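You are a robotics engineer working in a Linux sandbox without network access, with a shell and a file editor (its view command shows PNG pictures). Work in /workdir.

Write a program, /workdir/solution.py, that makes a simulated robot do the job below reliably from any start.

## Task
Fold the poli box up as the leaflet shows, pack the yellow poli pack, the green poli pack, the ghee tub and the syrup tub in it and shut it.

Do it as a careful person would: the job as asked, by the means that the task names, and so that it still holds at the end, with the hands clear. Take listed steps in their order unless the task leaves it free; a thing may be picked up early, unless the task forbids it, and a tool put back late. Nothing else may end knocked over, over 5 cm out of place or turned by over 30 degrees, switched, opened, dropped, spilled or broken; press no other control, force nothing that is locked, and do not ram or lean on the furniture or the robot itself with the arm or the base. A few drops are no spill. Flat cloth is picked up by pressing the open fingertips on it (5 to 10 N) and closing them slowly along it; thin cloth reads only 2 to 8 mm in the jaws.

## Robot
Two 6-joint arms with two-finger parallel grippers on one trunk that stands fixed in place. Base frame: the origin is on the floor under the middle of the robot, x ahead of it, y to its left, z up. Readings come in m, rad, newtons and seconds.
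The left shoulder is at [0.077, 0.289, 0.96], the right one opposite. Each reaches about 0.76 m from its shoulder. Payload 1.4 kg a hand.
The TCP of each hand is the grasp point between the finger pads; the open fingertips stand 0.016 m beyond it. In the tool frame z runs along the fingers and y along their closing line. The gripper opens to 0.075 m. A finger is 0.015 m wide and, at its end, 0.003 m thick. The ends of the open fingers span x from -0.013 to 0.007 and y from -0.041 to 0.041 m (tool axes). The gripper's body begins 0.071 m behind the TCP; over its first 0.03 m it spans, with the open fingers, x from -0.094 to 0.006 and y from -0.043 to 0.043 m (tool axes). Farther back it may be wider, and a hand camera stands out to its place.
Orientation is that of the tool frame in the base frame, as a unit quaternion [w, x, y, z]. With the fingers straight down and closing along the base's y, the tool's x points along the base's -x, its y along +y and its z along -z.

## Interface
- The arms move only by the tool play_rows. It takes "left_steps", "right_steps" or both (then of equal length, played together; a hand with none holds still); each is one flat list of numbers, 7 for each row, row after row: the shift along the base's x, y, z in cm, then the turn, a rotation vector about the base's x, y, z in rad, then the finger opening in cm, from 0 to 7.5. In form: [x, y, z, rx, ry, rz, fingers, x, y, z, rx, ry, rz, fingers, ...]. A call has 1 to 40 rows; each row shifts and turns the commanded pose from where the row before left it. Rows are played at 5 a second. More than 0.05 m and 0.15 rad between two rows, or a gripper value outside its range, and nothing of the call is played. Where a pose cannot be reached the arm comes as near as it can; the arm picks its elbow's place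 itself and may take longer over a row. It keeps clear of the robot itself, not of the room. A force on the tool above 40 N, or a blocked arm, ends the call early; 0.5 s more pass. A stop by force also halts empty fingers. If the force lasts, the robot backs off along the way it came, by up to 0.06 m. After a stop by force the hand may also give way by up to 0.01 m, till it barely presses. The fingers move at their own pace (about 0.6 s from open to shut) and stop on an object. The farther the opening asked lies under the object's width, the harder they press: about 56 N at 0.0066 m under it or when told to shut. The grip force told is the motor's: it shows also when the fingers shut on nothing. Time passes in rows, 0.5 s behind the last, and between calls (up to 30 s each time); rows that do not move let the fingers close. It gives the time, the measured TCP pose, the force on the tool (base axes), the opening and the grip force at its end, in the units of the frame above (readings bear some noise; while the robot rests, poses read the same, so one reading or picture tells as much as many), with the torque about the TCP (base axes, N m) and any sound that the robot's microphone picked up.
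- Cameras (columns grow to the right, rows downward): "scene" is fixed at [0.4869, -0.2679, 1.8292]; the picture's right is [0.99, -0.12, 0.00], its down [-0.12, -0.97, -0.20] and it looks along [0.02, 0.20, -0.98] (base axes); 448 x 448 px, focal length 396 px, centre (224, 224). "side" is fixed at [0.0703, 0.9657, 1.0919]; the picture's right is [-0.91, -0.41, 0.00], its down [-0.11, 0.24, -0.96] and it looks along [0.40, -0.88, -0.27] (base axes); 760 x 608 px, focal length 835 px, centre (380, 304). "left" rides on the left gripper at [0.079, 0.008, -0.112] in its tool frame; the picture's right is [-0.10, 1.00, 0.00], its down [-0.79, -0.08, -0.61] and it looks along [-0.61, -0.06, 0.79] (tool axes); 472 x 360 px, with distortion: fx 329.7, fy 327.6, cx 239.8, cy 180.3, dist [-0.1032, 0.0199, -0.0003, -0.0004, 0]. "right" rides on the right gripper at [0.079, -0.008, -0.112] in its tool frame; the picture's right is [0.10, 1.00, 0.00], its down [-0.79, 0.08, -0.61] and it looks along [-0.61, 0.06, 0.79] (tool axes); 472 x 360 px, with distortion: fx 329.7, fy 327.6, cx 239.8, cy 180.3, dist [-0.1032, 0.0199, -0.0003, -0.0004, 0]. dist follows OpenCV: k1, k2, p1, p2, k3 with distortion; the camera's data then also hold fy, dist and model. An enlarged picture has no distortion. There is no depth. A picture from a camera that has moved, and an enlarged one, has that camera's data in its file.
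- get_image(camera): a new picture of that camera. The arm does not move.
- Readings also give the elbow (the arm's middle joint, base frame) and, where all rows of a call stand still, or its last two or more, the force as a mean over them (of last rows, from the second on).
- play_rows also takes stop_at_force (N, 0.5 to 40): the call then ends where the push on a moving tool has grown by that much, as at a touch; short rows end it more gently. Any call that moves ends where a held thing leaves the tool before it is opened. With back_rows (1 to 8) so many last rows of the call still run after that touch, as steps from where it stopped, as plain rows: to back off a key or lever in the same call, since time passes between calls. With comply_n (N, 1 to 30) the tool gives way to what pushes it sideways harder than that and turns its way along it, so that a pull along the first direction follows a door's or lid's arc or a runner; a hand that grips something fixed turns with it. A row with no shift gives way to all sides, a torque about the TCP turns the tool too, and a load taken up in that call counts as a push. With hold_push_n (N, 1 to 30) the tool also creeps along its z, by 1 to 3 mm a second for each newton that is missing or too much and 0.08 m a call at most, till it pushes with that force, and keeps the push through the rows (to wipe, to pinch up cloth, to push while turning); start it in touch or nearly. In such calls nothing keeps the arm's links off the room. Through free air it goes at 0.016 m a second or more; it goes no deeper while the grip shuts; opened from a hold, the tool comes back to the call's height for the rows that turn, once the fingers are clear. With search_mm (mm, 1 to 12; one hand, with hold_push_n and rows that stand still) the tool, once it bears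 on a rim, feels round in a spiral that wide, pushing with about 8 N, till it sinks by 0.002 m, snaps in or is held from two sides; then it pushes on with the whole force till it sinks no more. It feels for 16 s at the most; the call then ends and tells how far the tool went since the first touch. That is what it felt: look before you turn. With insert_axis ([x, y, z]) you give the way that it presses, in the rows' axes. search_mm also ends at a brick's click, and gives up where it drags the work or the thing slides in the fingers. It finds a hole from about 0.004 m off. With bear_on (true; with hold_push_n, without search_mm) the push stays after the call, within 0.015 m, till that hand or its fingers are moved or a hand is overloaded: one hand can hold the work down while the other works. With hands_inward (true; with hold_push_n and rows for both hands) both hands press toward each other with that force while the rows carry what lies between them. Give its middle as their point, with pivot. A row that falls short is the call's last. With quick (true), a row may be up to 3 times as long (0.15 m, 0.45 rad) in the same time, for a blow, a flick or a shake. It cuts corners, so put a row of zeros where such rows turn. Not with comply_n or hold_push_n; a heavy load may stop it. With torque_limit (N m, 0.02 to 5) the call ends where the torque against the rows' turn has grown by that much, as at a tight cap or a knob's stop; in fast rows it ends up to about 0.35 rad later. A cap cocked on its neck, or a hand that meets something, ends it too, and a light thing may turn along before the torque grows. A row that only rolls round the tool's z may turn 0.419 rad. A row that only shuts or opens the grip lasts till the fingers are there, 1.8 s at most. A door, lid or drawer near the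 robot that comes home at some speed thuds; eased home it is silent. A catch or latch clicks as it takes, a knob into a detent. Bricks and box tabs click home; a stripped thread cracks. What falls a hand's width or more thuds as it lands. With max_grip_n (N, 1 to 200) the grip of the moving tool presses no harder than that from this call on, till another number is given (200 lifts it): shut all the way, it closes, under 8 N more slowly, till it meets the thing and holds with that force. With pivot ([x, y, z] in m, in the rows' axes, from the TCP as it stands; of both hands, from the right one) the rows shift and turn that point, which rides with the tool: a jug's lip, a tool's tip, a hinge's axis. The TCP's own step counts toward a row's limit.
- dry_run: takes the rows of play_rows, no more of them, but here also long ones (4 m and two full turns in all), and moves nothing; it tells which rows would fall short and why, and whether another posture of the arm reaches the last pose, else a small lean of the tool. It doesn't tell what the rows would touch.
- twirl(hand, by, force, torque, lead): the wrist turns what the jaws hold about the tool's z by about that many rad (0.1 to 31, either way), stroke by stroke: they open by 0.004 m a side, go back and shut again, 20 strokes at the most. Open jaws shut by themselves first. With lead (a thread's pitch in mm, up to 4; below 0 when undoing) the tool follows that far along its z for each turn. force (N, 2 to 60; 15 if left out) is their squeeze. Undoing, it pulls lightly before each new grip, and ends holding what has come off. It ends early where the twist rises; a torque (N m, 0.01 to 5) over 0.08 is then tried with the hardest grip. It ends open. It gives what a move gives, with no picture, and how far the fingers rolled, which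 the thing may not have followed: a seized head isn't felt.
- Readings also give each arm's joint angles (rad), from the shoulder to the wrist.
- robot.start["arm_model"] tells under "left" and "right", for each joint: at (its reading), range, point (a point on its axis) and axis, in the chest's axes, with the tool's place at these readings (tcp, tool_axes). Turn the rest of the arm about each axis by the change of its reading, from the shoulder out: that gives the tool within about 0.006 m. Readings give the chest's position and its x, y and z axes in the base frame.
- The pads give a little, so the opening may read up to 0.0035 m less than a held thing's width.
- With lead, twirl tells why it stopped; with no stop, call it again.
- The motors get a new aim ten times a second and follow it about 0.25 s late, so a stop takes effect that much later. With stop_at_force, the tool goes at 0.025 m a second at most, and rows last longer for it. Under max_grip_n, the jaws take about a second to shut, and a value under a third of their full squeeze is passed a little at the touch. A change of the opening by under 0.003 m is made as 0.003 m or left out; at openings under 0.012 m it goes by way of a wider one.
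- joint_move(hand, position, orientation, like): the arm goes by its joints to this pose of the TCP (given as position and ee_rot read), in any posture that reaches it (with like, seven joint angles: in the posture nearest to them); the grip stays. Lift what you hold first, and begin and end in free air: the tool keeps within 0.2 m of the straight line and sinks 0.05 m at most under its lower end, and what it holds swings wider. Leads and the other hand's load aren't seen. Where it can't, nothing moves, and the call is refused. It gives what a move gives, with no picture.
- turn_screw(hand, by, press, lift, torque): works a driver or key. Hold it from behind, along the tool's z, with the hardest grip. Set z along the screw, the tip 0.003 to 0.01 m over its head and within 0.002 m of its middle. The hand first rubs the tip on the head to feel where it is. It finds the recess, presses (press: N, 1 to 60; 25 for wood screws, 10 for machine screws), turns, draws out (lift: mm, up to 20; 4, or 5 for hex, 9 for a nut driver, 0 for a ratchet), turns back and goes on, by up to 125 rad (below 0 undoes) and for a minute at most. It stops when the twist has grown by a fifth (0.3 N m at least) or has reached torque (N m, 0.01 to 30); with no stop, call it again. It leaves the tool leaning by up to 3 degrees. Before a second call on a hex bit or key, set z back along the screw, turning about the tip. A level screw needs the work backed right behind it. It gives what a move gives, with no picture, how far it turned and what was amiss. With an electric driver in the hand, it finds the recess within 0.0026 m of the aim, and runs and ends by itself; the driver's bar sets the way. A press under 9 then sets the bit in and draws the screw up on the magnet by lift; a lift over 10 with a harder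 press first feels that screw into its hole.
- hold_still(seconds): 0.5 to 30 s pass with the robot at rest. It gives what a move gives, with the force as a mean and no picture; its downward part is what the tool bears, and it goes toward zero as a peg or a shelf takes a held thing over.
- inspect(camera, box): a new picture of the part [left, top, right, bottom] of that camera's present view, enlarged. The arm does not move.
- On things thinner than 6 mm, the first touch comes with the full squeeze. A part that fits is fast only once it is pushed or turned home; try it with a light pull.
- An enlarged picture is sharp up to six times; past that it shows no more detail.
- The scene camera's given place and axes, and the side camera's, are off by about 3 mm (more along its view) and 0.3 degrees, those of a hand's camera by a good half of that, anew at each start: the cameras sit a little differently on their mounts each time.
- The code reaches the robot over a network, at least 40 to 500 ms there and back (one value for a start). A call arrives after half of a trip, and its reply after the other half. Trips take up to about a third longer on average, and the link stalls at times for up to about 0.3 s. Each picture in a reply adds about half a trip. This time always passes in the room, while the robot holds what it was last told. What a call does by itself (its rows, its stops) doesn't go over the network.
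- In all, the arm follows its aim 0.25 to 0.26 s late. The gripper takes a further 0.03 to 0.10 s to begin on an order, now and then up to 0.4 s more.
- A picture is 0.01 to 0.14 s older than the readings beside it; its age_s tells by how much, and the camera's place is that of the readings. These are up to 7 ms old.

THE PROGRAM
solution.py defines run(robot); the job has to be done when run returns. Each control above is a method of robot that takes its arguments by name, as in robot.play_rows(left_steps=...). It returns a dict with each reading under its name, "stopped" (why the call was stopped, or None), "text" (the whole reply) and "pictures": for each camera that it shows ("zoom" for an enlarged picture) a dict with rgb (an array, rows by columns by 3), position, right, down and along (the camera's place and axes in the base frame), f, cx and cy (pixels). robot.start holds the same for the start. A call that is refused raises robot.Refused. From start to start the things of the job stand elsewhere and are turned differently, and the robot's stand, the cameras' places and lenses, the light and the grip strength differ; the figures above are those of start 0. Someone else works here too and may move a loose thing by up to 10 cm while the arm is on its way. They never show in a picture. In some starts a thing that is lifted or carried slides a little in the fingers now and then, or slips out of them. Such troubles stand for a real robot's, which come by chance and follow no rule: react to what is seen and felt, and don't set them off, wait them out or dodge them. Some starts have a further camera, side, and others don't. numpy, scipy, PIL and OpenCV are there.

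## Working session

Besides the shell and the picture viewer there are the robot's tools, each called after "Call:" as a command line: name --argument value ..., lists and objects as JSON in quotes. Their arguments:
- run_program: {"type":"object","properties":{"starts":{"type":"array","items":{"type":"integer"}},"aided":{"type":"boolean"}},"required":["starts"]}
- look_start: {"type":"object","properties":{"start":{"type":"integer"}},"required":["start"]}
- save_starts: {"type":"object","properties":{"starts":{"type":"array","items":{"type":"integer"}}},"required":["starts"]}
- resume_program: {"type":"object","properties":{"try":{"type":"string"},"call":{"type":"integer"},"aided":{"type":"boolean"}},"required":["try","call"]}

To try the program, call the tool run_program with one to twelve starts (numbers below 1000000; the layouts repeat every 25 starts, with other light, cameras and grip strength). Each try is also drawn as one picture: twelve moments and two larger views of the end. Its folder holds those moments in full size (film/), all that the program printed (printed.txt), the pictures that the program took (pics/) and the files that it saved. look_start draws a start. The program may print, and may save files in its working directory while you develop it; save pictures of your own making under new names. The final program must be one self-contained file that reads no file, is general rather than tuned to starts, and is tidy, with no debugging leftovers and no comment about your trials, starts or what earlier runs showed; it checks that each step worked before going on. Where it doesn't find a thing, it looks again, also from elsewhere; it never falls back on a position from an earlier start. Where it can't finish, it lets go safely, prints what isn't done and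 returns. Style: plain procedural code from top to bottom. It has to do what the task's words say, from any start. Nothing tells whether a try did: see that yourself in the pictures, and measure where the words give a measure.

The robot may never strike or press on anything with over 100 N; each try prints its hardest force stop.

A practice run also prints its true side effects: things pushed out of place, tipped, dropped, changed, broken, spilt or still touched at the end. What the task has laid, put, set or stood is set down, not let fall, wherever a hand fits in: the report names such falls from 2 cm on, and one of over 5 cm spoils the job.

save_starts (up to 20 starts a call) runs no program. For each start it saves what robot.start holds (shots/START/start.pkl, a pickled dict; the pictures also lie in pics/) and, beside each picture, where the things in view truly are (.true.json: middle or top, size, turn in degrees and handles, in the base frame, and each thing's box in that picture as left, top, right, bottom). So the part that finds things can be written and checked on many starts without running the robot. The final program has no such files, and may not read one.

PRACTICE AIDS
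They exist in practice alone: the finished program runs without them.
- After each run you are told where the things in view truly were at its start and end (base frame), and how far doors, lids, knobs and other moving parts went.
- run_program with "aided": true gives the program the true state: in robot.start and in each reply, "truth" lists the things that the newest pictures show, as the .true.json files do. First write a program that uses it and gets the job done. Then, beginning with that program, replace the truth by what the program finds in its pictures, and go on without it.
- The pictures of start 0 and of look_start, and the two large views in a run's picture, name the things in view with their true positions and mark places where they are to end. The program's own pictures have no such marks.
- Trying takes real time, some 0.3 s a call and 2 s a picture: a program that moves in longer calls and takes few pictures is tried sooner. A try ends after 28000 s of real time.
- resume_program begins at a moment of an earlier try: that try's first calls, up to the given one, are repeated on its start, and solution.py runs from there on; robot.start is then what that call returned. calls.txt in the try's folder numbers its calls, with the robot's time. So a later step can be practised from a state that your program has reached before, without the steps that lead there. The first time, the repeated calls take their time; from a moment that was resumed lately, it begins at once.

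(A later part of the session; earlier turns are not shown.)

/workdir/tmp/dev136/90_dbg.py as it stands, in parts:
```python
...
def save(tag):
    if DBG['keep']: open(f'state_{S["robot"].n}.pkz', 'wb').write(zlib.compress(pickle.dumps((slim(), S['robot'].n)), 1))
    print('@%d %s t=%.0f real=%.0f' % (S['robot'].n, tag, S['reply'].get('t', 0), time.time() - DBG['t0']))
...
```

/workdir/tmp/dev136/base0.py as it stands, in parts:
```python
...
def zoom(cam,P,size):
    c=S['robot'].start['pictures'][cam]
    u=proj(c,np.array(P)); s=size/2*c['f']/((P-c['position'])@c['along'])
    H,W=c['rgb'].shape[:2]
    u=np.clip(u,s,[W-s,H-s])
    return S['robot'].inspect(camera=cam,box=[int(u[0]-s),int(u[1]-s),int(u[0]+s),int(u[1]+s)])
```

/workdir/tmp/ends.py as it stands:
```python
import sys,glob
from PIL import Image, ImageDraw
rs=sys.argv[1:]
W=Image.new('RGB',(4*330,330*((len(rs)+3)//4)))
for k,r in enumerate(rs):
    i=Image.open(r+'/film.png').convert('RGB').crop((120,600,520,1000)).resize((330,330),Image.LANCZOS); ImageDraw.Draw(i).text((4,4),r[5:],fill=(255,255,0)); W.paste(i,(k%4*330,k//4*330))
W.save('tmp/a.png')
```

```bash
cd /workdir; cp solution.py tmp/clean136.py; python3 tmp/ends.py runs/136_start*; cat runs/136_start1078/printed.txt; ls runs/136_start1078; ls runs/136_start1078/pics | wc -l
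```

```text
setback: there is no room for it
Stopped, as the back wall will not stay folded - not done: fold the lid, pack the goods, shut the box
setback: no hand can take the tray farther
setback: there is no way to slide the tray
setback: there is no way to slide the tray
Not tidied up: the tray is not back in its place
calls.txt
film
film.png
pics
printed.txt
solution.py
234
```

View /workdir/tmp/a.png

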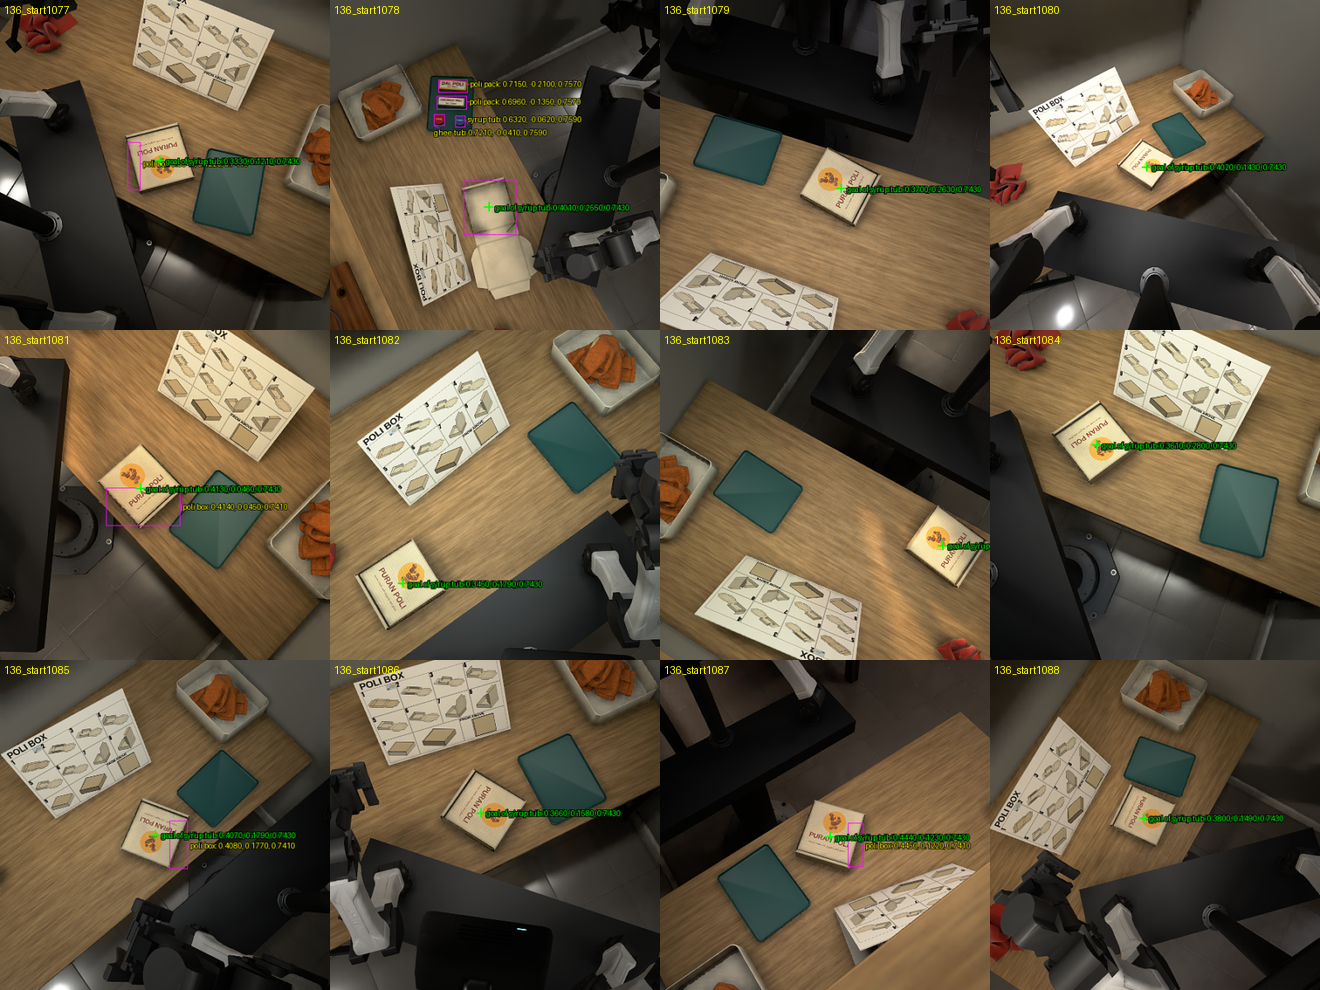

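View /workdir/runs/136_start1078/film.png

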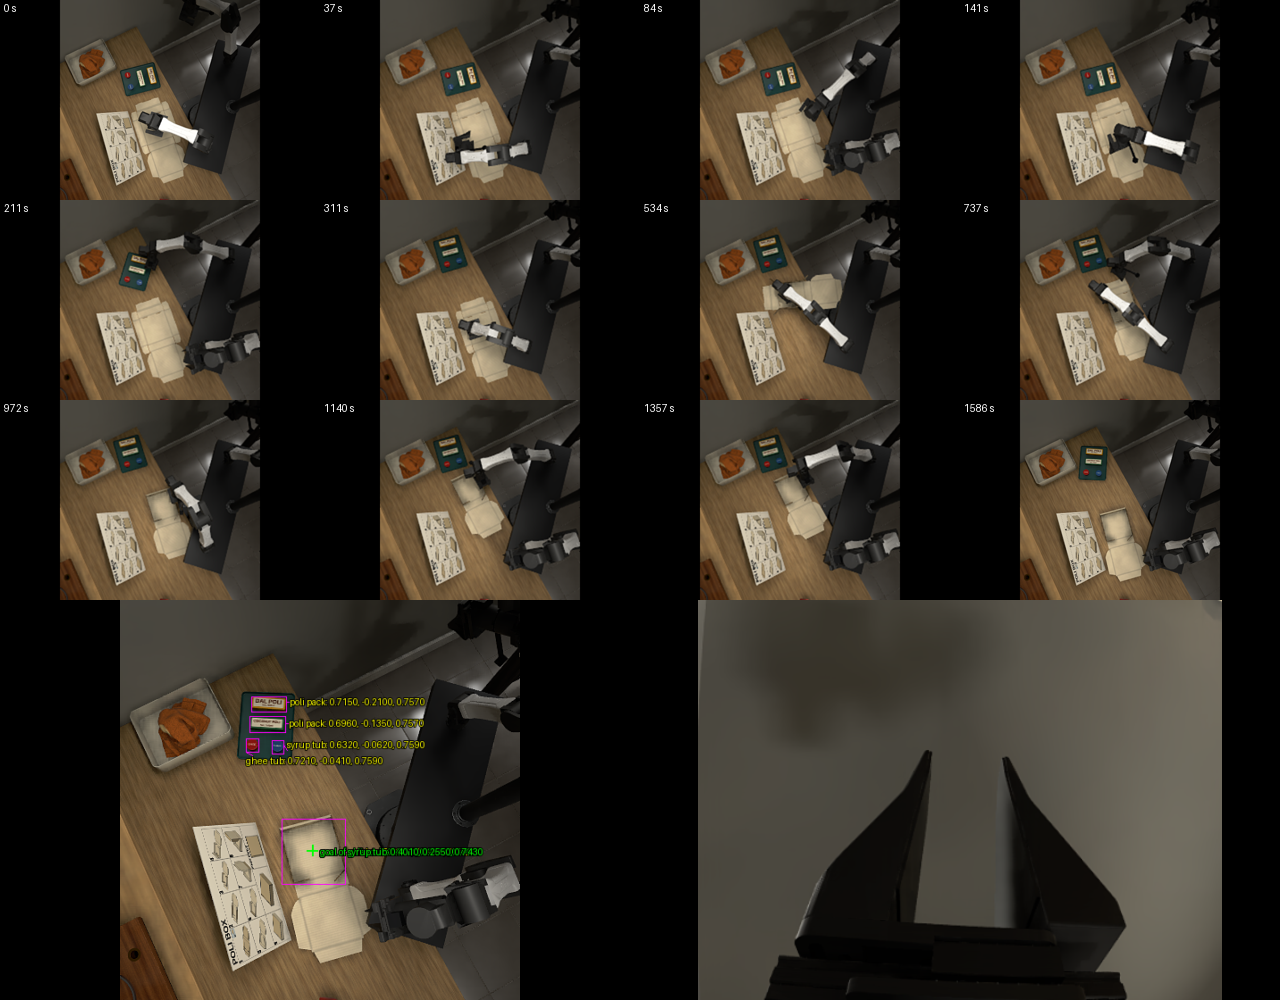

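```bash
cd /workdir; cat dev/57_lid.py; sed -n '1,3p' runs/136_start1078/calls.txt | cut -c1-200; awk 'NR>=330' runs/136_start1078/calls.txt | cut -c1-70 | awk '{printf "%s | ", $0} NR%3==0 {print ""}' | head -60; ls runs/136_start1083/pics | tail -40 | grep png | tr '\n' ' '
```

```text
def lid_state(total):
    """How the back wall and the lid share a push that brings the lid to this angle from the table."""
    wall, lid = S["angles"]["back wall"], S["angles"]["lid"]
    first = min(1.0, (total - wall - lid) / (90 - wall + 11 + 0.6 * lid))
    return {"back wall": wall + (90 - wall) * first, "lid": total - wall - (90 - wall) * first}


def on_lid(x, length, state):
    """A point on the outside of the lid, so far from its crease, and the way in which it is pushed shut."""
    R, t = panel_frames({**S["angles"], **state})["lid"]
    return R @ [x, 144.6 + length, 0] + t, R[:, 2]


def lid_stroke(x, axes, totals):
    """The shut fingers take the lid by its end and push it over."""
    def pose(total, share, off=0.0):
        length = np.interp(total, (90, 150), (195, 120)) if total > 90 else 223
        point, normal = on_lid(x, length, lid_state(total))
        tip = point + axes[:, 2] * 28 * (total <= 90) + EY * (5 + off)
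        return tool(tip, axes, 0, force=normal * share * TORQUE * 180 / length)

    return [pose(totals[0], 0, 25)] + [pose(a, 0.8) for a in totals[1:]], [pose(a, 0.3) for a in totals[-2:3:-1]] + [pose(65, 0, 30)]


def lid_job(end=130):
    totals = np.linspace(S["angles"]["back wall"] + S["angles"]["lid"], end, 9)
    works = []
    for x in (-50, 0, 50):
        for roll in range(0, 360, 45):
            for lean in (-30, 0, 30):
                for tilt in (0, 20):
                    strokes = lid_stroke(x, turn(EX, -tilt) @ turn(EY, lean) @ turn(EZ, roll) @ DOWN, totals)
                    works += [(abs(lean) / 6 + abs(x) / 25 + tilt / 10, hand, strokes[0], strokes) for hand in HANDS]
    states = [lid_state(a) for a in totals]
    places = [(abs(x) / 30, x, y) for x in (-40, 0, 40) for y in (-50, -30, -10)]
    return works, sweeping(states, ("lid", "lid flap")), holds_at(places, 12), sweeping(states), *states[::2]


def roll_stroke(name, tip, way, flip, end, yielding={}):
    """The fingers take a panel and turn it about its crease; the panels that bear it give way to the angles given."""
    rest, last = S["angles"][name], springs_back_to(end)

    def state(angle, share):
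        return {name: angle, **{k: S["angles"][k] + (v - S["angles"][k]) * share for k, v in yielding.items()}}

    def pose(angle, share=0.0, opening=0.0, back=0.0):
        return pinching(name, tip, way, flip, opening, back, **state(angle, share))

    fold, back = np.linspace((rest, 0), (end, 1), 13)[1:], np.linspace((end, 1), (last, 0), 7)[1:]
    strokes = ([pose(rest, 0, 45, 40), pose(rest, 0, 45), pose(rest)], [pose(*a) for a in fold], [pose(*a) for a in back],
               [pose(last, 0, 25), pose(last, 0, 25, 40)])
    return strokes, strokes[0][:2] + strokes[1][1::2] + strokes[3][1:], [state(*a) for a in [(rest, 0)] * 2 + [*fold[1::2], (last, 0)]]


def base_places():
    return [(0, x, y) for x in (-50, 0, 50) for y in (-55, -20, 20)]


def wing_job(name, end=164):
    sx, works = np.sign(PANELS[name][1][0]), []
    for lean in (6, 12, 18):
        strokes, keys, states = roll_stroke(name, (sx * 119, 294), -90 - sx * lean, -sx, end)
        works += [(abs(lean - 12) / 3, hand, keys, strokes) for hand in HANDS]
    return works, sweeping(states, (name, "lid"), ("lid flap",)), holds_at(base_places(), 10), sweeping(states), *states[::3]


def flap_job(end=124):
    works, yielding = [], {"back wall": S["angles"]["back wall"] - 15}
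    for x in (-40, 0, 40):
        for flip in (-1, 1):
            for lean in (-30, -15, 0, 15, 30):
                strokes, keys, states = roll_stroke("lid flap", (x, 344), lean - 90, flip, end, yielding)
                works += [(abs(lean) / 6 + abs(x) / 25, hand, keys, strokes) for hand in HANDS]
    return works, sweeping(states, ("lid flap", "lid")), holds_at(base_places(), 10), sweeping(states), *states[::3]


def push_lid(hand, strokes, hold):
    push, back = strokes
    take_hold(hold)
    travel(hand, push[0], 110)
    work(hand, push[1:] + back, hold, 10)


def fold_lid():
    for name in handiest(["back wall"], 14, None):
        attempt(lambda: tilt_job(name, 70), pinch_and_turn, {name: 22.0, "lid": 0.0})
    for name in handiest(["back wall"], 32, None):
        attempt(lid_job, push_lid, {name: 40.0, "lid": 16.0}, 42)
    for name in handiest(WINGS, 89, wing_job):
        attempt(lambda: wing_job(name), roll_and_hold, {name: 93.0, "lid flap": -7.0})
    S["utmost"]["lid flap"] = 65.0  # it springs back at least so far; seen edge on, it could be taken for folded farther
    for name in handiest(["lid flap"], 55, None):
        attempt(flap_job, pinch_and_turn, {name: 64.0}, 44)
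1 4.2 s play_rows
2 5.0 s joint_move
3 5.8 s joint_move
330 1101.1 s inspect | 331 1102.1 s play_rows | 332 1104.1 s play_rows | 
333 1105.7 s play_rows | 334 1110.3 s play_rows | 335 1114.9 s play_rows | 
336 1116.2 s play_rows | 337 1117.8 s play_rows | 338 1125.8 s play_rows | 
339 1125.9 s inspect | 340 1138.8 s play_rows | 341 1138.9 s inspect | 
342 1140.3 s play_rows | 343 1142.3 s play_rows | 344 1143.9 s play_rows | 
345 1148.5 s play_rows | 346 1153.0 s play_rows | 347 1154.4 s play_rows | 
348 1156.0 s play_rows | 349 1164.0 s play_rows | 350 1164.1 s inspect | 
351 1179.1 s play_rows | 352 1179.2 s inspect | 353 1180.0 s play_rows | 
354 1181.8 s play_rows | 355 1183.4 s play_rows | 356 1184.8 s play_rows | 
357 1186.3 s play_rows | 358 1187.7 s play_rows | 359 1194.9 s play_rows | 
360 1195.0 s inspect | 361 1204.6 s play_rows | 362 1204.7 s inspect | 
363 1205.8 s play_rows | 364 1207.7 s play_rows | 365 1209.3 s play_rows | 
366 1213.9 s play_rows | 367 1218.5 s play_rows | 368 1219.8 s play_rows | 
369 1221.4 s play_rows | 370 1229.4 s play_rows | 371 1229.5 s inspect | 
372 1242.6 s play_rows | 373 1242.7 s inspect | 374 1243.7 s play_rows | 
375 1245.7 s play_rows | 376 1247.2 s play_rows | 377 1251.8 s play_rows | 
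378 1256.4 s play_rows | 379 1257.8 s play_rows | 380 1259.4 s play_rows | 
381 1267.4 s play_rows | 382 1267.4 s inspect | 383 1280.7 s play_rows | 
384 1280.8 s inspect | 385 1281.8 s play_rows | 386 1283.8 s play_rows | 
387 1285.3 s play_rows | 388 1289.9 s play_rows | 389 1294.5 s play_rows | 
390 1295.9 s play_rows | 391 1297.5 s play_rows | 392 1305.5 s play_rows | 
393 1305.5 s inspect | 394 1318.9 s play_rows | 395 1319.0 s inspect | 
396 1320.0 s play_rows | 397 1322.0 s play_rows | 398 1323.6 s play_rows | 
399 1328.2 s play_rows | 400 1332.8 s play_rows | 401 1334.2 s play_rows | 
402 1335.8 s play_rows | 403 1344.2 s play_rows | 404 1344.3 s inspect | 
405 1357.5 s play_rows | 406 1357.5 s inspect | 407 1358.6 s play_rows | 
408 1360.5 s play_rows | 409 1362.1 s play_rows | 410 1366.7 s play_rows | 
411 1371.4 s play_rows | 412 1372.8 s play_rows | 413 1374.3 s play_rows | 
414 1382.8 s play_rows | 415 1382.8 s inspect | 416 1395.0 s play_rows | 
417 1395.1 s inspect | 418 1396.1 s play_rows | 419 1398.1 s play_rows | 
420 1399.7 s play_rows | 421 1404.3 s play_rows | 422 1408.8 s play_rows | 
423 1410.2 s play_rows | 424 1411.8 s play_rows | 425 1419.0 s play_rows | 
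426 1419.1 s inspect | 427 1431.3 s play_rows | 428 1431.3 s inspect | 
429 1432.4 s play_rows | 430 1434.3 s play_rows | 431 1436.1 s play_rows | 
432 1440.7 s play_rows | 433 1445.4 s play_rows | 434 1446.8 s play_rows | 
435 1448.4 s play_rows | 436 1456.0 s play_rows | 437 1456.1 s inspect | 
438 1466.8 s play_rows | 439 1466.8 s inspect | 440 1467.8 s play_rows | 
441 1469.7 s play_rows | 442 1471.2 s play_rows | 443 1475.0 s play_rows | 
444 1476.6 s play_rows | 445 1478.0 s play_rows | 446 1483.6 s play_rows | 
447 1483.7 s inspect | 448 1491.3 s play_rows | 449 1491.4 s inspect | 
450 1492.2 s play_rows | 451 1494.7 s play_rows | 452 1496.2 s play_rows | 
453 1499.8 s play_rows | 454 1501.4 s play_rows | 455 1503.2 s play_rows | 
456 1509.8 s play_rows | 457 1509.8 s inspect | 458 1510.0 s inspect | 
459 1510.2 s inspect | 460 1518.6 s play_rows | 461 1518.7 s inspect | 
462 1519.5 s play_rows | 463 1521.3 s play_rows | 464 1522.9 s play_rows | 
465 1524.7 s play_rows | 466 1526.2 s play_rows | 467 1527.6 s play_rows | 
468 1533.2 s play_rows | 469 1533.3 s inspect | 470 1541.2 s play_rows | 
471 1541.3 s inspect | 472 1542.3 s play_rows | 473 1544.0 s play_rows | 
474 1545.6 s play_rows | 475 1548.0 s play_rows | 476 1549.6 s play_rows | 
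477 1551.0 s play_rows | 478 1556.9 s play_rows | 479 1557.0 s inspect | 
480 1559.7 s inspect | 481 1559.8 s inspect | 482 1562.5 s inspect | 
483 1562.7 s inspect | 484 1571.1 s play_rows | 485 1571.2 s inspect | 
486 1572.0 s play_rows | 487 1573.8 s play_rows | 488 1575.4 s play_rows | 
489 1576.5 s play_rows | 490 1578.5 s play_rows | 491 1579.9 s play_rows | 
492 1585.9 s play_rows | 493 1586.0 s inspect | 480_zoom.png 481_zoom.png 482_zoom.png 484_right.png 493_zoom.png 494_zoom.png 495_zoom.png 496_zoom.png 497_zoom.png 498_zoom.png 501_zoom.png 509_zoom.png 511_zoom.png 519_zoom.png 520_zoom.png 521_zoom.png 522_zoom.png 523_zoom.png 525_zoom.png 550_zoom.png 
```

```bash
cd /workdir; ls runs/136_start1078/pics | grep zoom.png | tr '\n' ' '; python3 - <<'EOF'
import glob
from PIL import Image, ImageDraw
fs=sorted(glob.glob('runs/136_start1078/pics/*zoom.png'))
fs=[f for f in fs if 180<=int(f.split('/')[-1][:3])<=400][:30]
W=Image.new('RGB',(6*260,260*((len(fs)+5)//6)))
for k,f in enumerate(fs):
    i=Image.open(f).convert('RGB').resize((260,260)); ImageDraw.Draw(i).text((4,4),f[-12:],fill=(255,255,0)); W.paste(i,(k%6*260,k//6*260))
W.save('tmp/a.png')
fs=sorted(glob.glob('runs/136_start1083/pics/*zoom.png'))[-12:]
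W=Image.new('RGB',(4*300,900))
for k,f in enumerate(fs):
    i=Image.open(f).convert('RGB').resize((300,300)); ImageDraw.Draw(i).text((4,4),f[-12:],fill=(255,255,0)); W.paste(i,(k%4*300,k//4*300))
W.save('tmp/b.png')
EOF
```

```text
006_zoom.png 050_zoom.png 069_zoom.png 071_zoom.png 073_zoom.png 081_zoom.png 084_zoom.png 093_zoom.png 096_zoom.png 105_zoom.png 106_zoom.png 107_zoom.png 110_zoom.png 118_zoom.png 120_zoom.png 127_zoom.png 129_zoom.png 137_zoom.png 140_zoom.png 152_zoom.png 155_zoom.png 161_zoom.png 164_zoom.png 172_zoom.png 175_zoom.png 185_zoom.png 187_zoom.png 202_zoom.png 204_zoom.png 219_zoom.png 221_zoom.png 229_zoom.png 231_zoom.png 246_zoom.png 248_zoom.png 262_zoom.png 264_zoom.png 273_zoom.png 275_zoom.png 289_zoom.png 291_zoom.png 299_zoom.png 301_zoom.png 311_zoom.png 313_zoom.png 327_zoom.png 329_zoom.png 338_zoom.png 340_zoom.png 345_zoom.png 347_zoom.png 356_zoom.png 358_zoom.png 367_zoom.png 369_zoom.png 378_zoom.png 380_zoom.png 389_zoom.png 391_zoom.png 401_zoom.png 403_zoom.png 411_zoom.png 414_zoom.png 423_zoom.png 425_zoom.png 434_zoom.png 437_zoom.png 446_zoom.png 448_zoom.png 457_zoom.png 460_zoom.png 469_zoom.png 471_zoom.png 480_zoom.png 483_zoom.png 492_zoom.png 494_zoom.png 502_zoom.png 504_zoom.png 513_zoom.png 514_zoom.png 515_zoom.png 517_zoom.png 525_zoom.png 527_zoom.png 535_zoom.png 536_zoom.png 537_zoom.png 538_zoom.png 539_zoom.png 541_zoom.png 549_zoom.png 
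```

View /workdir/tmp/a.png

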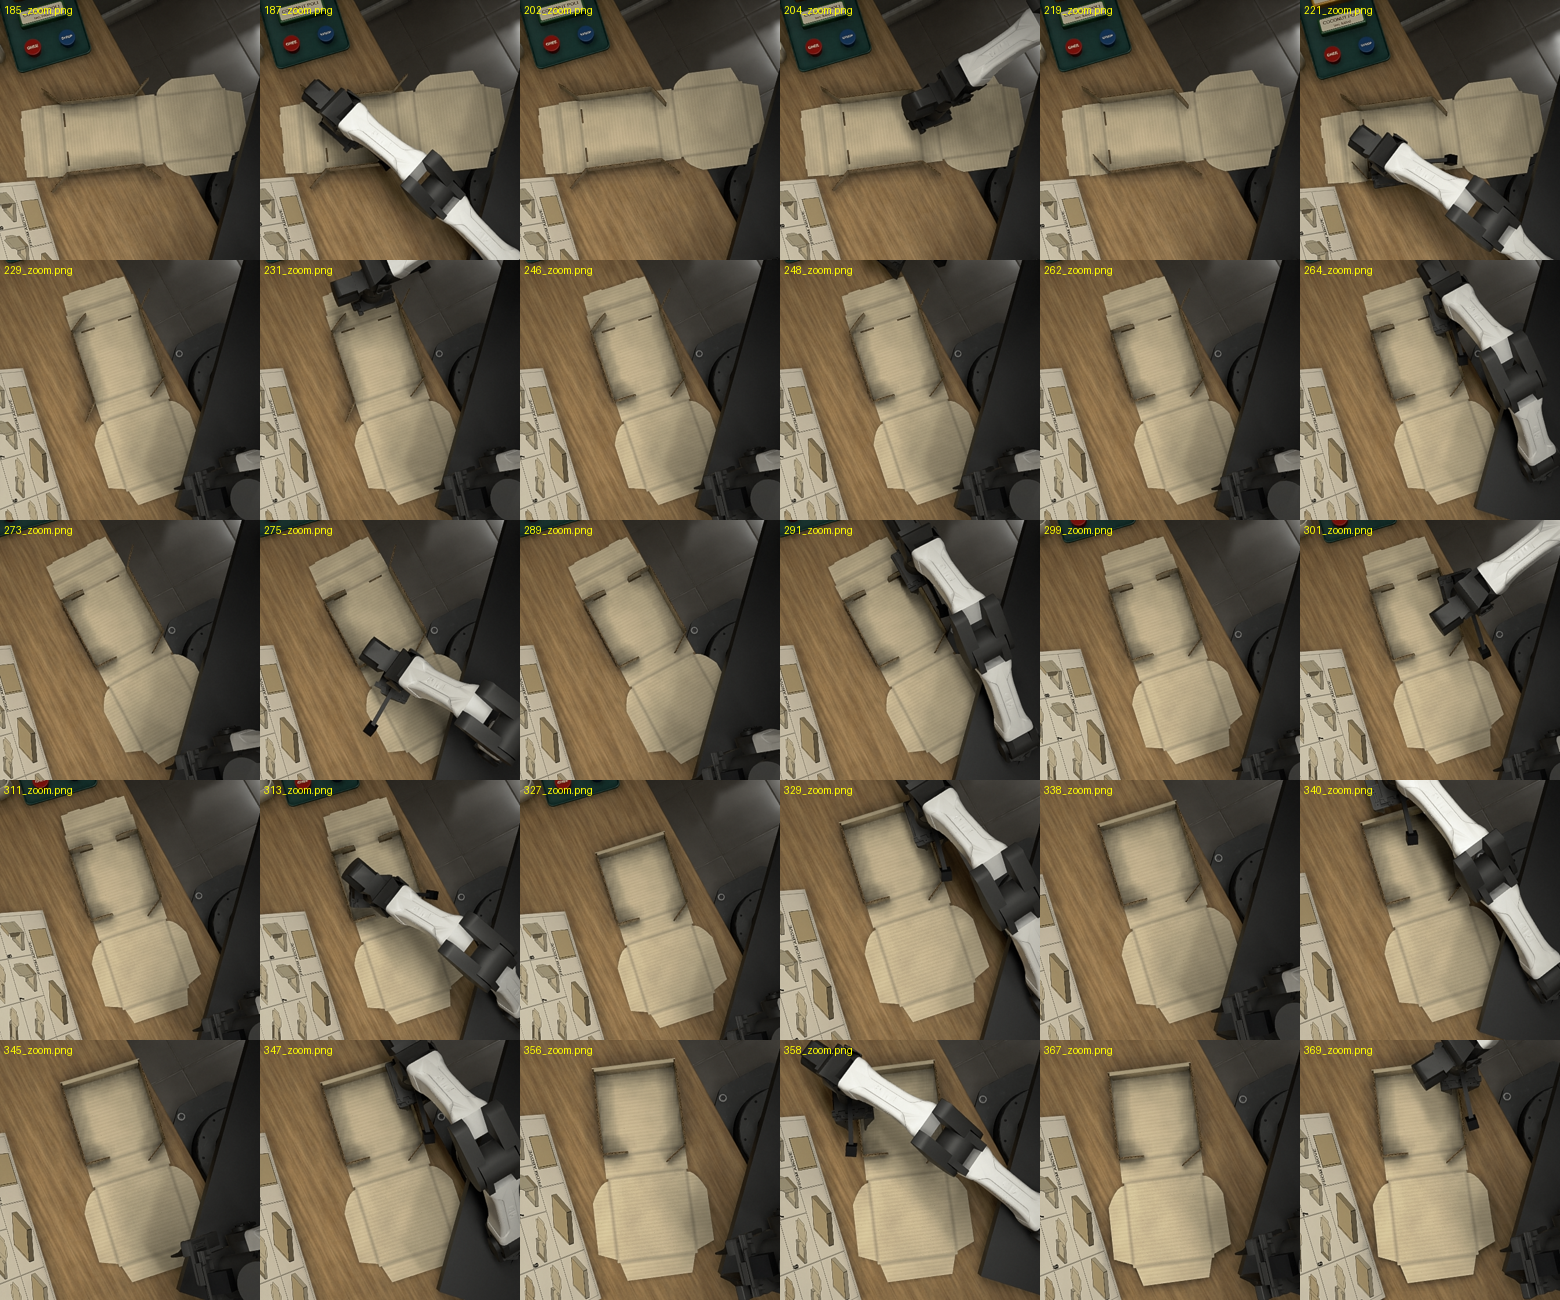

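View /workdir/tmp/b.png

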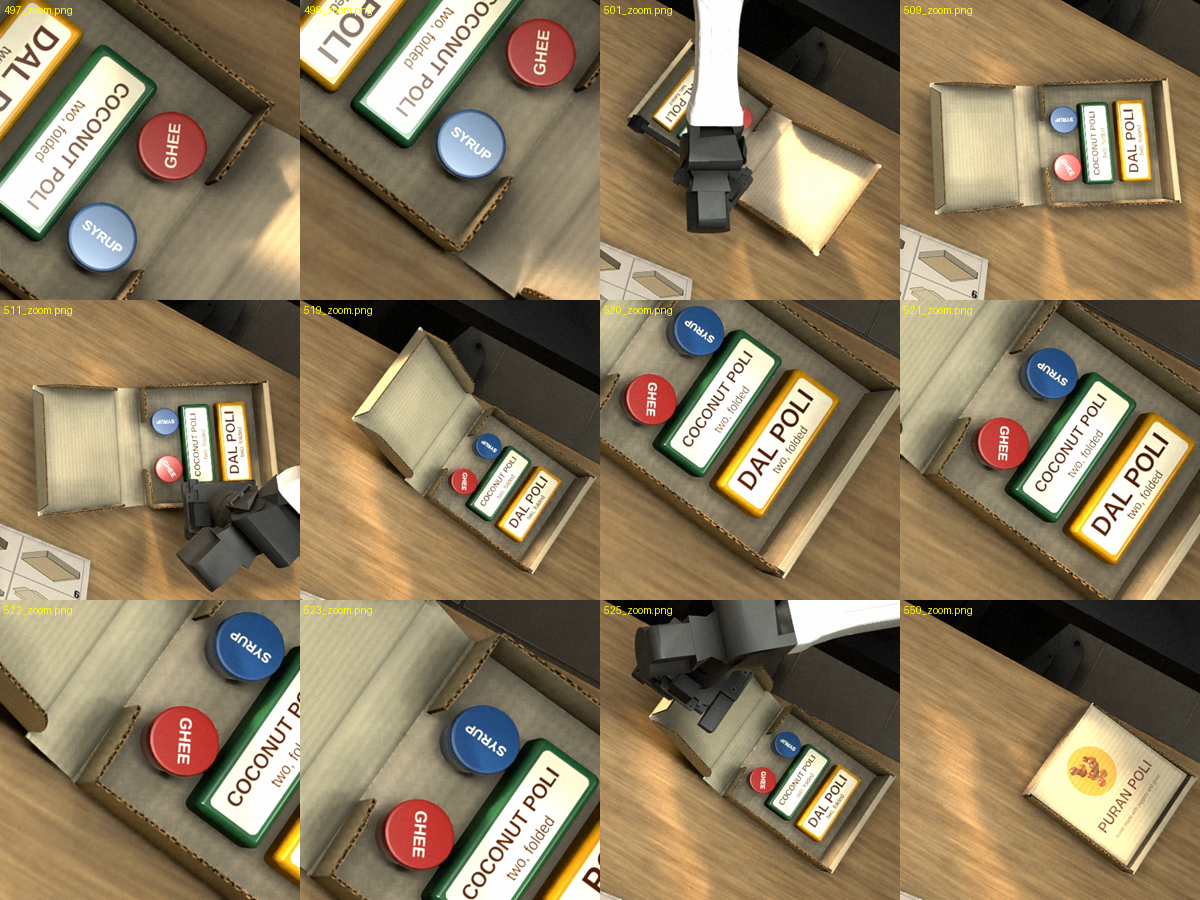

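```bash
cd /workdir; sed -n 1,215p dev/44_track.py; grep -n "utmost" dev/[1-8]*.py | cut -c1-170; grep -n "^def springs_back_to" -A8 dev/50_fold.py; grep -n "^def roll_and_hold" -A8 dev/*.py | cut -c1-170
```

```text
# ---------------------------------------------------------------- following the box, the tray and the goods

SWEEPS = {"back wall": (0, 93, 1.2), "lid": (-6, 99, 1.5), "lid flap": (-27, 100, 3), **dict.fromkeys(FRONT, (0, 97, 3))}


def tints(cam, blur=0.8):
    """The logarithms of a picture's red, green and blue, less those of the card; what is hidden has none."""
    rgb = ndimage.gaussian_filter(cam["rgb"].astype(np.float32), (blur, blur, 0))
    rgb[cam["hidden"]] = np.nan
    return np.moveaxis(np.log((rgb + 8) / (np.float32(S["paper"][cam.get("hand", "scene")]) + 8)), -1, 0)


def fluting(cam):
    """How much (0 to 1) each pixel looks like an edge that is cut across the flutes: it is dotted, and changes every way."""
    grey = np.log(cam["rgb"][..., :2].mean(-1, dtype=np.float32) / np.float32(S["paper"][cam.get("hand", "scene")][1]) + 0.12)
    size = max(1.0, 1.3 * MM * cam["f"] / np.linalg.norm(cam["position"] - S["box"][:3]))
    gx, gy = (ndimage.gaussian_filter(grey, 0.6 * size, order) * size for order in ((0, 1), (1, 0)))
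    xx, yy, xy = (ndimage.gaussian_filter(g, 1.3 * size) for g in (gx * gx, gy * gy, gx * gy))
    half = np.hypot((xx - yy) / 2, xy)
    dots = np.sqrt(np.abs((xx + yy) / 2 - half)) - 0.12 * np.sqrt((xx + yy) / 2 + half)
    dots = np.maximum(dots - ndimage.gaussian_filter(dots, 5 * size), 0)
    return dots / (dots + 0.012)


def edge_image(cam, blur):
    """Measures in which the card's edges stand out: its paleness, its hue, which shade does not change, and its fluting."""
    red, _, blue = tints(cam, blur)
    return np.dstack([np.maximum(1.6 * blue - 0.6 * red, -1.5), 2 * np.minimum(blue - red, 0), fluting(cam)])


def probe(image, cam, points):
    """A picture's values at points in the room."""
    shape = points.shape[:-1] + image.shape[2:]
    if not points.size:
        return np.zeros(shape)
    uv = project(cam, points).astype(np.float32).reshape(-1, points.shape[-2], 2)
    return cv2.remap(image, uv, None, cv2.INTER_LINEAR, borderValue=[np.nan] * 4).reshape(shape)


def search(score, pose, reach, spin, size):
    """The pose within a reach (m) and a spin (degrees) that scores best, and its score. The thing is so many m across."""
    for step in (0.004, 0.002, 0.001, 0.0005):
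        n, m = int(reach / step), int(np.radians(spin) * size / step / 2)
        poses = pose + np.mgrid[-n:n + 1, -n:n + 1, 0:1, -m:m + 1].reshape(4, -1).T * [step, step, 0, 2 * step / size]
        scores = np.concatenate([score(part) for part in np.array_split(poses, len(poses) // 2000 + 1)])
        pose, reach, spin = poses[scores.argmax()], 1.1 * step, np.degrees(2.2 * step / size) * (spin > 0)
    return pose, scores.max()


def screened(points, eye, solids):
    """Whether solids stand between points and an eye."""
    hidden, rays = np.zeros(len(points), bool), eye - points
    for A, b in solids:
        room, rate = b - points @ A.T, rays @ A.T + 1e-12
        first, last = np.where(rate < 0, room / rate, 0.005).max(1), np.where(rate > 0, room / rate, 1).min(1)
        hidden |= np.maximum(first, 0.005) < last
    return hidden


def box_edges():
    """Points on the panels' outlines and their normals, and the numbers of their panels and of those beyond (-1: none)."""
    edges = []
    for own, (name, (parent, _, _, outline)) in enumerate(PANELS.items()):
        points, normals = along_outline(outline, 4)
        beyond = np.full(len(points), -1)
        for k, (neighbour, (its_parent, _, _, its_outline)) in enumerate(PANELS.items()):
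            if neighbour == parent or its_parent == name:
                beyond[within(its_outline, points + normals)] = k
        edges.append((np.c_[points, 0 * beyond + CARD / 2], np.c_[normals, 0 * beyond], 0 * beyond + own, beyond))
    return [np.concatenate(column) for column in zip(*edges)]


def edge_frames(angles):
    """The edge points in the box frame, the ways out of their panels, and the normals of their inner faces and of those beyond."""
    (points, normals, own, beyond), (R, t) = S["edges"], map(np.array, zip(*panel_frames(angles).values()))
    return (R[own] @ points[..., None])[..., 0] + t[own], (R[own] @ normals[..., None])[..., 0], R[own, :, 2], R[beyond, :, 2]


def wall_closed(angles):
    return sum(angles[name] for name in FRONT) > 245


def edge_probes(angles, cam, width):
    """Which edge points show, the way across them in the picture, for each two pale points and a dark one, and which are fluted.

    A cut edge that faces the camera is a dark line. A face is paler than the room beyond it, and than a face that looks up less.
    """
    points, out, face, next_face = edge_frames(angles)
    view = to_box(cam["position"]) - points
    view /= np.linalg.norm(view, axis=1)[:, None]
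    across = cross(cross(face, out), view)
    across *= (np.sign((across * out).sum(1)) / np.linalg.norm(across, axis=1))[:, None]
    cut, facing_eye = S["edges"][3] < 0, (face * view).sum(1)
    up = np.sign(facing_eye) * face[:, 2] > 0.3
    ridge = ~cut & (facing_eye < 0) & ((face * next_face).sum(1) < 0.85) & (up | ((next_face * view).sum(1) > 0))
    dark = cut & ((out * view).sum(1) > 0.45)
    pale = ~dark & (np.abs(facing_eye) > 0.2) & (cut | ridge) & (up | (points[:, 2] > 60))
    points = points + (face * np.sign(facing_eye)[:, None] + out * ridge[:, None]) * (pale * CARD / 2)[:, None]
    buried = np.isin(S["edges"][2], [list(PANELS).index(name) for name in EARS[:2]]) & wall_closed(angles)
    frames, shown = panel_frames(angles), np.flatnonzero((dark | pale) & ~buried)
    solids = [SHELF, S["room"].get("leaflet", SHELF), *others(None), *(slab(name, frames) for name in PANELS)]
    shown = shown[~screened(to_world(points[shown]), cam["position"], solids)]
    offsets = np.where(dark[shown, None], [-1.5 - width, 1.5 + width, 0], [-width, -width, width])
    fluted = dark & (np.abs(S["edges"][1][:, 0]) > 0.8) & ((out * view).sum(1) > 0.7)
    return shown, across[shown], points[shown] + offsets.T[..., None] * across[shown], fluted[shown]


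def contrast(image, cam, probes, fluted):
    """How clearly (0 to 1) edges show at probes; less than 0 where there is none, and 0 where they are hidden."""
    values = probe(image, cam, probes)
    one, two, dark = np.moveaxis(values + np.roll(values, 1, -2), -3, 0) / 2  # neighbours even out the flutes
    step = np.maximum((one + two) / 2 - dark, 0)[..., :2].sum(-1) / 1.5
    step /= step + 0.15
    return np.nan_to_num(np.where(fluted, 0.3 * step + 1.3 * dark[..., 2] - 0.45, step - 0.25))


def agreement(image, cam, angles, width):
    """How well the box's edges agree with a picture, point by point; edges that fall together count once."""
    _, _, probes, fluted = edge_probes(angles, cam, width)
    middles = to_world(probes.mean(0))
    seen = project(cam, middles) * np.linalg.norm(cam["position"] - S["box"][:3]) / cam["f"] / MM
    return contrast(image, cam, to_world(probes), fluted) / np.exp(-squares(seen, seen) / 9).sum(1)


def fit_box(cam, image, doubts):
    """Adjust the box's pose and the angles that are in doubt till its edges fall on those in a picture."""
    names, prior = list(doubts), np.diag(np.array([50, 50, 20, *doubts.values()]) ** -2.0)
    total = np.zeros(len(prior))
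    for width in (5, 4, 3, 2):
        shown, across, probes, fluted = edge_probes(S["angles"], cam, 1.2)
        offsets = np.arange(-width, width + 0.1, 0.4)
        scores = contrast(image, cam, to_world(probes + offsets[:, None, None, None] * across), fluted)
        peak, points = scores.argmax(0), edge_frames(S["angles"])[0][shown]
        found = (scores.max(0) > 0.12) & (peak > 0) & (peak < len(offsets) - 1)
        shifts = [EX, EY, np.cross(EZ, points) * np.radians(1)]
        shifts += [edge_frames({**S["angles"], name: S["angles"][name] + 1})[0][shown] - points for name in names]
        J, step = np.stack([(shift * across).sum(1) for shift in shifts], 1), np.zeros(len(prior))
        for _ in range(5):
            weight = 0.3 * found / (1 + ((offsets[peak] - J @ step) / (width / 3)) ** 2)
            step = np.linalg.solve(J.T @ (J * weight[:, None]) + prior, J.T @ (weight * offsets[peak]) - prior @ total)
        total += step
        S["box"] = np.r_[to_world([*step[:2], 0]), S["box"][3] + np.radians(step[2])]
        for name, change in zip(names, step[3:]):
            S["angles"][name] = min(S["angles"][name] + change, S["utmost"].get(name, 180.0))
    scores = agreement(image, cam, S["angles"], 1.2)
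    return (scores > 0.06).sum() / max(80, (scores != 0).sum())


def borne_by(names):
    """These panels and all that hang on them."""
    names = list(names)
    for name, panel in PANELS.items():
        if panel[0] in names and name not in names:
            names.append(name)
    return names


def track_box(cam, expected, reach, spin):
    """Find the box near where it was, and the angles of the panels that were to change. Tells what share of its edges shows."""
    sharp, soft = edge_image(cam, 0.7), edge_image(cam, 1.3)
    before, loose = dict(S["angles"]), borne_by(expected)

    def fit(angles):
        return 1.35 * agreement(soft, cam, angles, 2.0).sum()

    def find_pose(reach, spin, skip):
        shown, _, probes, fluted = edge_probes(S["angles"], cam, 2.5)
        kept = np.flatnonzero(~np.isin(np.array(list(PANELS))[S["edges"][2][shown]], skip))
        kept = kept[np.arange(len(kept)) % max(4, len(kept) // 40) < 4]

        def score(poses):
            return contrast(soft, cam, placed(probes[:, kept].reshape(-1, 3), poses).reshape(len(poses), 3, -1, 3), fluted[kept]).sum(1)

        if len(kept) > 20:
            S["box"] = search(score, S["box"], reach, spin, 0.35)[0]

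    def choices(name):
        low, high, step = SWEEPS.get(name, (-78 * (name in EARS), 112, 3))
        angles = np.arange(low, min(high, S["utmost"].get(name, high)), step)
        return [{}] + [{name: a} for a in angles if name in expected or abs(a - S["angles"][name]) < 14]

    def settle(states):
        S["angles"] = max(({**S["angles"], **state} for state in states), key=lambda angles: fit(angles) - sum(
            abs(a - S["angles"][name]) / (30 if name in expected else 5) for name, a in angles.items()))

    S["angles"].update(expected)
    find_pose(reach, spin, loose)
    settle({k: before[k] + (v - before[k]) * s for k, v in expected.items()} for s in np.linspace(1, 0, 25))
    if "lid" in expected:
        settle({**a, **b} for a in choices("back wall")[::5] for b in choices("lid")[::4])
    if "lid flap" in expected:
        walls = [a for a in choices("back wall") if abs(a.get("back wall", 0) - S["angles"]["back wall"]) < 14]
        settle({**a, **b} for a in walls for b in choices("lid flap"))
    raised = [name for name in PANELS if name in expected or abs(before[name]) > 10]
    for names in (raised, expected):
        for name in names:
            settle(choices(name))
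    find_pose(0.008, 2, [])
    locked = dict.fromkeys([*FRONT, *EARS[:2]], 90.0) if wall_closed(S["angles"]) else {}
    S["angles"].update(locked)
    return fit_box(cam, sharp, {name: 10 if name in expected else 3 for name in raised if name not in locked})


def hue_of(name, cam):
    """How much (0 to 1) each pixel has the colour of the tray or of one of the goods."""
    r, g, b = tints(cam)
    hue = {"tray": (g - r - 0.05) / 0.3, "yellow poli pack": (np.minimum(r, g) - b - 0.45) / 0.5,
           "green poli pack": (g - np.maximum(r, b) - 0.05) / 0.35, "ghee tub": (r + b - 2 * g + 0.1 + np.minimum(r - g, 0)) / 0.7,
           "syrup tub": (b - g - np.maximum(r - g, 0) - 0.05) / 0.4}[name]
    return np.clip(hue, 0, 1), b


def locate(name, cam, pose, reach, spin):
dev/20_arm.py:125:             sights=[], angles=dict.fromkeys(PANELS, 0.0), utmost={}, goods={}, quarters=(0, 1, 3))
dev/44_track.py:146:            S["angles"][name] = min(S["angles"][name] + change, S["utmost"].get(name, 180.0))
dev/44_track.py:181:        angles = np.arange(low, min(high, S["utmost"].get(name, high)), step)
dev/57_lid.py:93:    S["utmost"]["lid flap"] = 65.0  # it springs back at least so far; seen edge on, it could be taken for folded farther
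dev/65_shut.py:94:    S["utmost"].clear()
9:def springs_back_to(angle):
10-    return max(0.0, 0.62 * (angle - 13))
11-
12-
13-def on_panel(name, point, angle=None):
14-    """Where a point of the flat blank is now, or would be with its panel at this angle."""
15-    point = np.asarray(point, float)
16-    while name != "base":
17-        parent, hinge, axis, _ = PANELS[name]
dev/50_fold.py:94:def roll_and_hold(hand, strokes, hold):
dev/50_fold.py-95-    """A crease that is held folded for a while springs back less."""
dev/50_fold.py-96-    pinch_and_turn(hand, strokes, hold, 5.0)
dev/50_fold.py-97-
dev/50_fold.py-98-
dev/50_fold.py-99-def attempt(job, action, expected, good=50):
dev/50_fold.py-100-    """Do a job once, get the hands clear, and see how near the panels have come to the angles that are expected."""
dev/50_fold.py-101-    chosen = []
dev/50_fold.py-102-    try:
```

```bash
cd /workdir; sed -n 20,66p dev/50_fold.py; grep -n "^def look_at" -A32 dev/44_track.py | cut -d- -f2-; grep -n "^EARS\|^FRONT\|^SIDES\|^WINGS" dev/10_geom.py; sed -n 60,117p dev/90_dbg.py
```

```text
        name, angle = parent, None
    return point


def facing(out, flip):
    """Tool axes with the fingers straight down, closing along a direction."""
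    return np.array([cross(flip * out, -EZ), flip * out, -EZ]).T


def pad_corner(axes, side, opening):
    """The lowest corner of a finger's pad, in the tool frame."""
    return np.array([np.clip(-60 * axes[2, 0], -6.3, 6.3), side * opening / 2, TIP])


def holds_at(places, press, push=(0, 0, 0)):
    """A function that gives the options for pressing the blank on the table with shut fingers, at places (cost, x, y)."""
    tilts = ((0, 0), (15, -15), (15, 15), (22, 0), (32, -15), (32, 15), (35, 0), (46, 0))
    costs, heights, leans = (np.array(column) for column in zip(*(
        (tilt / 12 + abs(sway) / 15 + abs(roll) / 60, CARD + 2 + tilt / 15, turn(EY, -tilt) @ turn(EX, sway) @ turn(EZ, roll) @ DOWN)
        for tilt, sway in tilts for roll in (-90, -45, 0, 45, 90))))

    def options():
        found, force = [], box_axes() @ push - EZ * press
        for hand in HANDS:
            for cost, x, y in places:
                axes = turn(EZ, heading(hand, to_world([x, y, 0]))) @ leans
                arms = axes[:, :, 2] * TIP * MM
                loads = np.c_[force + 0 * arms, cross(arms, force)]
                poses = zip(to_world([x, y, 0]) + np.outer(heights * MM, EZ) - arms, axes, 0 * costs, loads)
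                found += [(cost + more, hand, [pose], (press, 0.65, 0)) for more, pose in zip(costs, poses)]
        return found

    return options


def take_hold(hold):
    _, hand, (pose,), (press, *_) = hold
    loose = (*pose[:3], NO_LOAD)
    travel(hand, displaced(loose, EZ * 0.012), 90, "box")
    move(hand, loose, loaded(pose, -EZ * press), step=4)


def loaded(pose, force):
    """The pose with a force (base frame) at the fingertips."""
    return (*pose[:3], np.r_[force, np.cross(pose[1][:, 2] * TIP * MM, force)])


288:def look_at(name, expected={}):
    """Measure anew where a thing is; of the box, also how the panels stand that were expected to change."""
    start, before = place_of(name), dict(S["angles"])
    for cam, reach, spin in views(name, expected):
        if measure(name, cam, reach, spin, expected):
            if reach > 0.1 or np.linalg.norm((place_of(name) - start) * WAY) > 0.024:
                found, S["angles"] = S["angles"], before
                if not measure(name, *next(views(name, expected)), expected):
                    S["angles"] = found
            return
    raise Trouble("the " + name + " is not to be seen")


def recover(reason):
    """After a setback, get the hands clear and see whether the tray has moved."""
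    print("setback:", reason)
    let_go()
    look_at("tray")


def make_sure(name):
    """With a hand over it, see that nobody has moved the box or the tray."""
    cam = corrected(scene_picture(surroundings(name, 0.02)))
    if name == "box":
        scores = agreement(edge_image(cam, 1.3), cam, S["angles"], 2.5)
        gone = (scores < 0).sum() > 30 + (scores > 0).sum()
    else:
        near = locate(name, cam, S[name], 0.008, 2)[1]
        gone = near < 0.7 and locate(name, cam, S[name], 0.11, 20)[1] > max(0.4, near + 0.2)
    S["alarms"] = (S["alarms"] + 1) * gone
    if S["alarms"] == 1:
        raise Setback("the " + name + " has been moved")
71:FRONT_EAR = [(94.8, -93.3), (94.8, -153), (127.5, -153), (137.7, -133), (137.7, -93.3)]
93:SIDES, WINGS = ("left side", "right side"), ("left lid wing", "right lid wing")
94:EARS = [name for name in PANELS if name.endswith("ear")]
95:FRONT = ("front wall", "wall top", "inner wall")
def _(f, name, cam, reach, spin, expected={}):
    start, A = place_of(name).copy(), dict(S['angles']); small = {k: pickle.loads(pickle.dumps(S[k])) for k in ('box', 'angles', 'goods', 'tray', 'paper', 'room', 'cal', 'feet')}
    t = time.process_time(); ok = f(name, cam, reach, spin, expected); T = DBG['truth']; p = place_of(name)
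    if DBG['keep']: open(f'm_{S["robot"].n}_{AB(name)}.pkz', 'wb').write(zlib.compress(pickle.dumps((small, name, cam, reach, spin, expected, T)), 1))
    s = '    see %s #%d%s%s q%.2f %s d%s' % (AB(name) if name in GOODS else name, S['robot'].n, ' ' + cam['hand'] if 'hand' in cam else '', ' WIDE' * (reach > .1), DBG['q'], '' if ok else 'NO', bx(p - start))
    own = [t for t in T if t['name'] == ('poli box' if name == 'box' else 'poli pack' if 'pack' in name else name)]
    if own:
        t = min(own, key=lambda t: np.linalg.norm(t['centre'][:2] - p[:2])); e = p - np.r_[t['centre'], np.radians(t['yaw'])]
        e[3] = (e[3] + np.pi / 2) % np.pi - np.pi / 2; s += ' err%s' % bx(e) + (' tilt%d' % t['tilt'] if t.get('tilt') else '')
    if name == 'box':
        now = {t['name'][9:]: t['now'] for t in T if 'now' in t}
        s += ' ' + ' '.join('%s=%.0f%s' % (AB(k), v, '(%.0f)' % now[k] if k in now else '') for k, v in S['angles'].items() if k in expected or abs(v - A[k]) > 3 or abs(v - now.get(k, v)) > 4)
    print(s); return ok
@wrap('ready')
def _(f, *a): t = time.process_time(); w, h = f(*a); print('  ready', bx(S['box']), 'merit %.0f' % DBG['m'], desc(w), desc(h), 'cpu %.0f' % (time.process_time() - t)); return w, h
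@wrap('plan')
def _(f, *a): r = f(*a); DBG['m'] = r[0]; return r
@wrap('attempt')
def _(f, job, action, expected, *a): print(action.__name__, ang(expected) if expected else ''); f(job, action, expected, *a); save('done')
@wrap('slide')
def _(f, name, path): print('  slide', name, bx(S[name]), '->', None if path is None else bx(path[-1])); f(name, path)
@wrap('pack_one')
def _(f, name, pick, place): print('pack', name, desc(pick), desc(place), pick[3], place[3]); f(name, pick, place)
for _k, _f in list(STEPS.items()):
    def _g(_f=_f, _k=_k): print('==', _k); globals()[_f.__name__](); save('stage ' + _k)
    STEPS[_k] = _g
_run = run
@wrap('move')
def _(f, hand, *a, **k):
    if DBG['keep'] and sys._getframe(2).f_code.co_name == 'drag' and len(a) > 2 and a[0][3].any():
        f(hand, *a[:-2], **k); print('      drag', lag(hand)); a = a[-2:]
    f(hand, *a, **k)
@wrap('play')
def _(f, paths, *a, **k):
    f(paths, *a, **k)
    if sys._getframe(2).f_code.co_name == 'drag' and sys._getframe(2).f_locals.get('way') is None: print('      pinch gap %.1f' % gap(list(paths)[0]), desc(sys._getframe(2).f_locals['option']))
@wrap('work')
def _(f, hand, *a): f(hand, *a); print('      work', lag(hand)) if 'sent' in S and DBG['keep'] else 0
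def run(robot):
    sys.stdout = open('log.txt', 'w', buffering=1)
    try: _run(Counter(robot))
    except Exception: traceback.print_exc(file=sys.stdout)
    print('END', S['robot'].n, 'real %.0f' % (time.time() - DBG['t0']), ang())
def resume(robot, path, first, last=None):
    sys.stdout = open('log.txt', 'w', buffering=1)
    load(robot, path); names = list(STEPS)
    try:
        for k in names[first:last]: STEPS[k]()
        if last is None: let_go(); tray_home()
    except Exception: traceback.print_exc(file=sys.stdout)
    print('END', S['robot'].n, ang())
def peek(tag, *hands):
    r = S['reply']; now = {}
    for h in hands:
        T = S['robot'].get_image(camera=h).get('truth', []); now.update({t['name'][9:]: t['now'] for t in T if 'now' in t})
        b = [t for t in T if t['name'] == 'poli box']
        if b: now['box'] = (to_box(np.array(b[0]['centre'])).round().astype(int).tolist(), round((b[0]['yaw'] - np.degrees(S['box'][3]) + 90) % 180 - 90), b[0].get('tilt', 0))
    print('  peek', tag, '#%d' % S['robot'].n, ' '.join('%s gap %.1f f %.0f %s' % (h[0], gap(h), r[h + '_finger_force'], lag(h)) for h in hands), '|', ' '.join('%s=%s' % (AB(k), round(v) if k != 'box' else v) for k, v in now.items()))
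```

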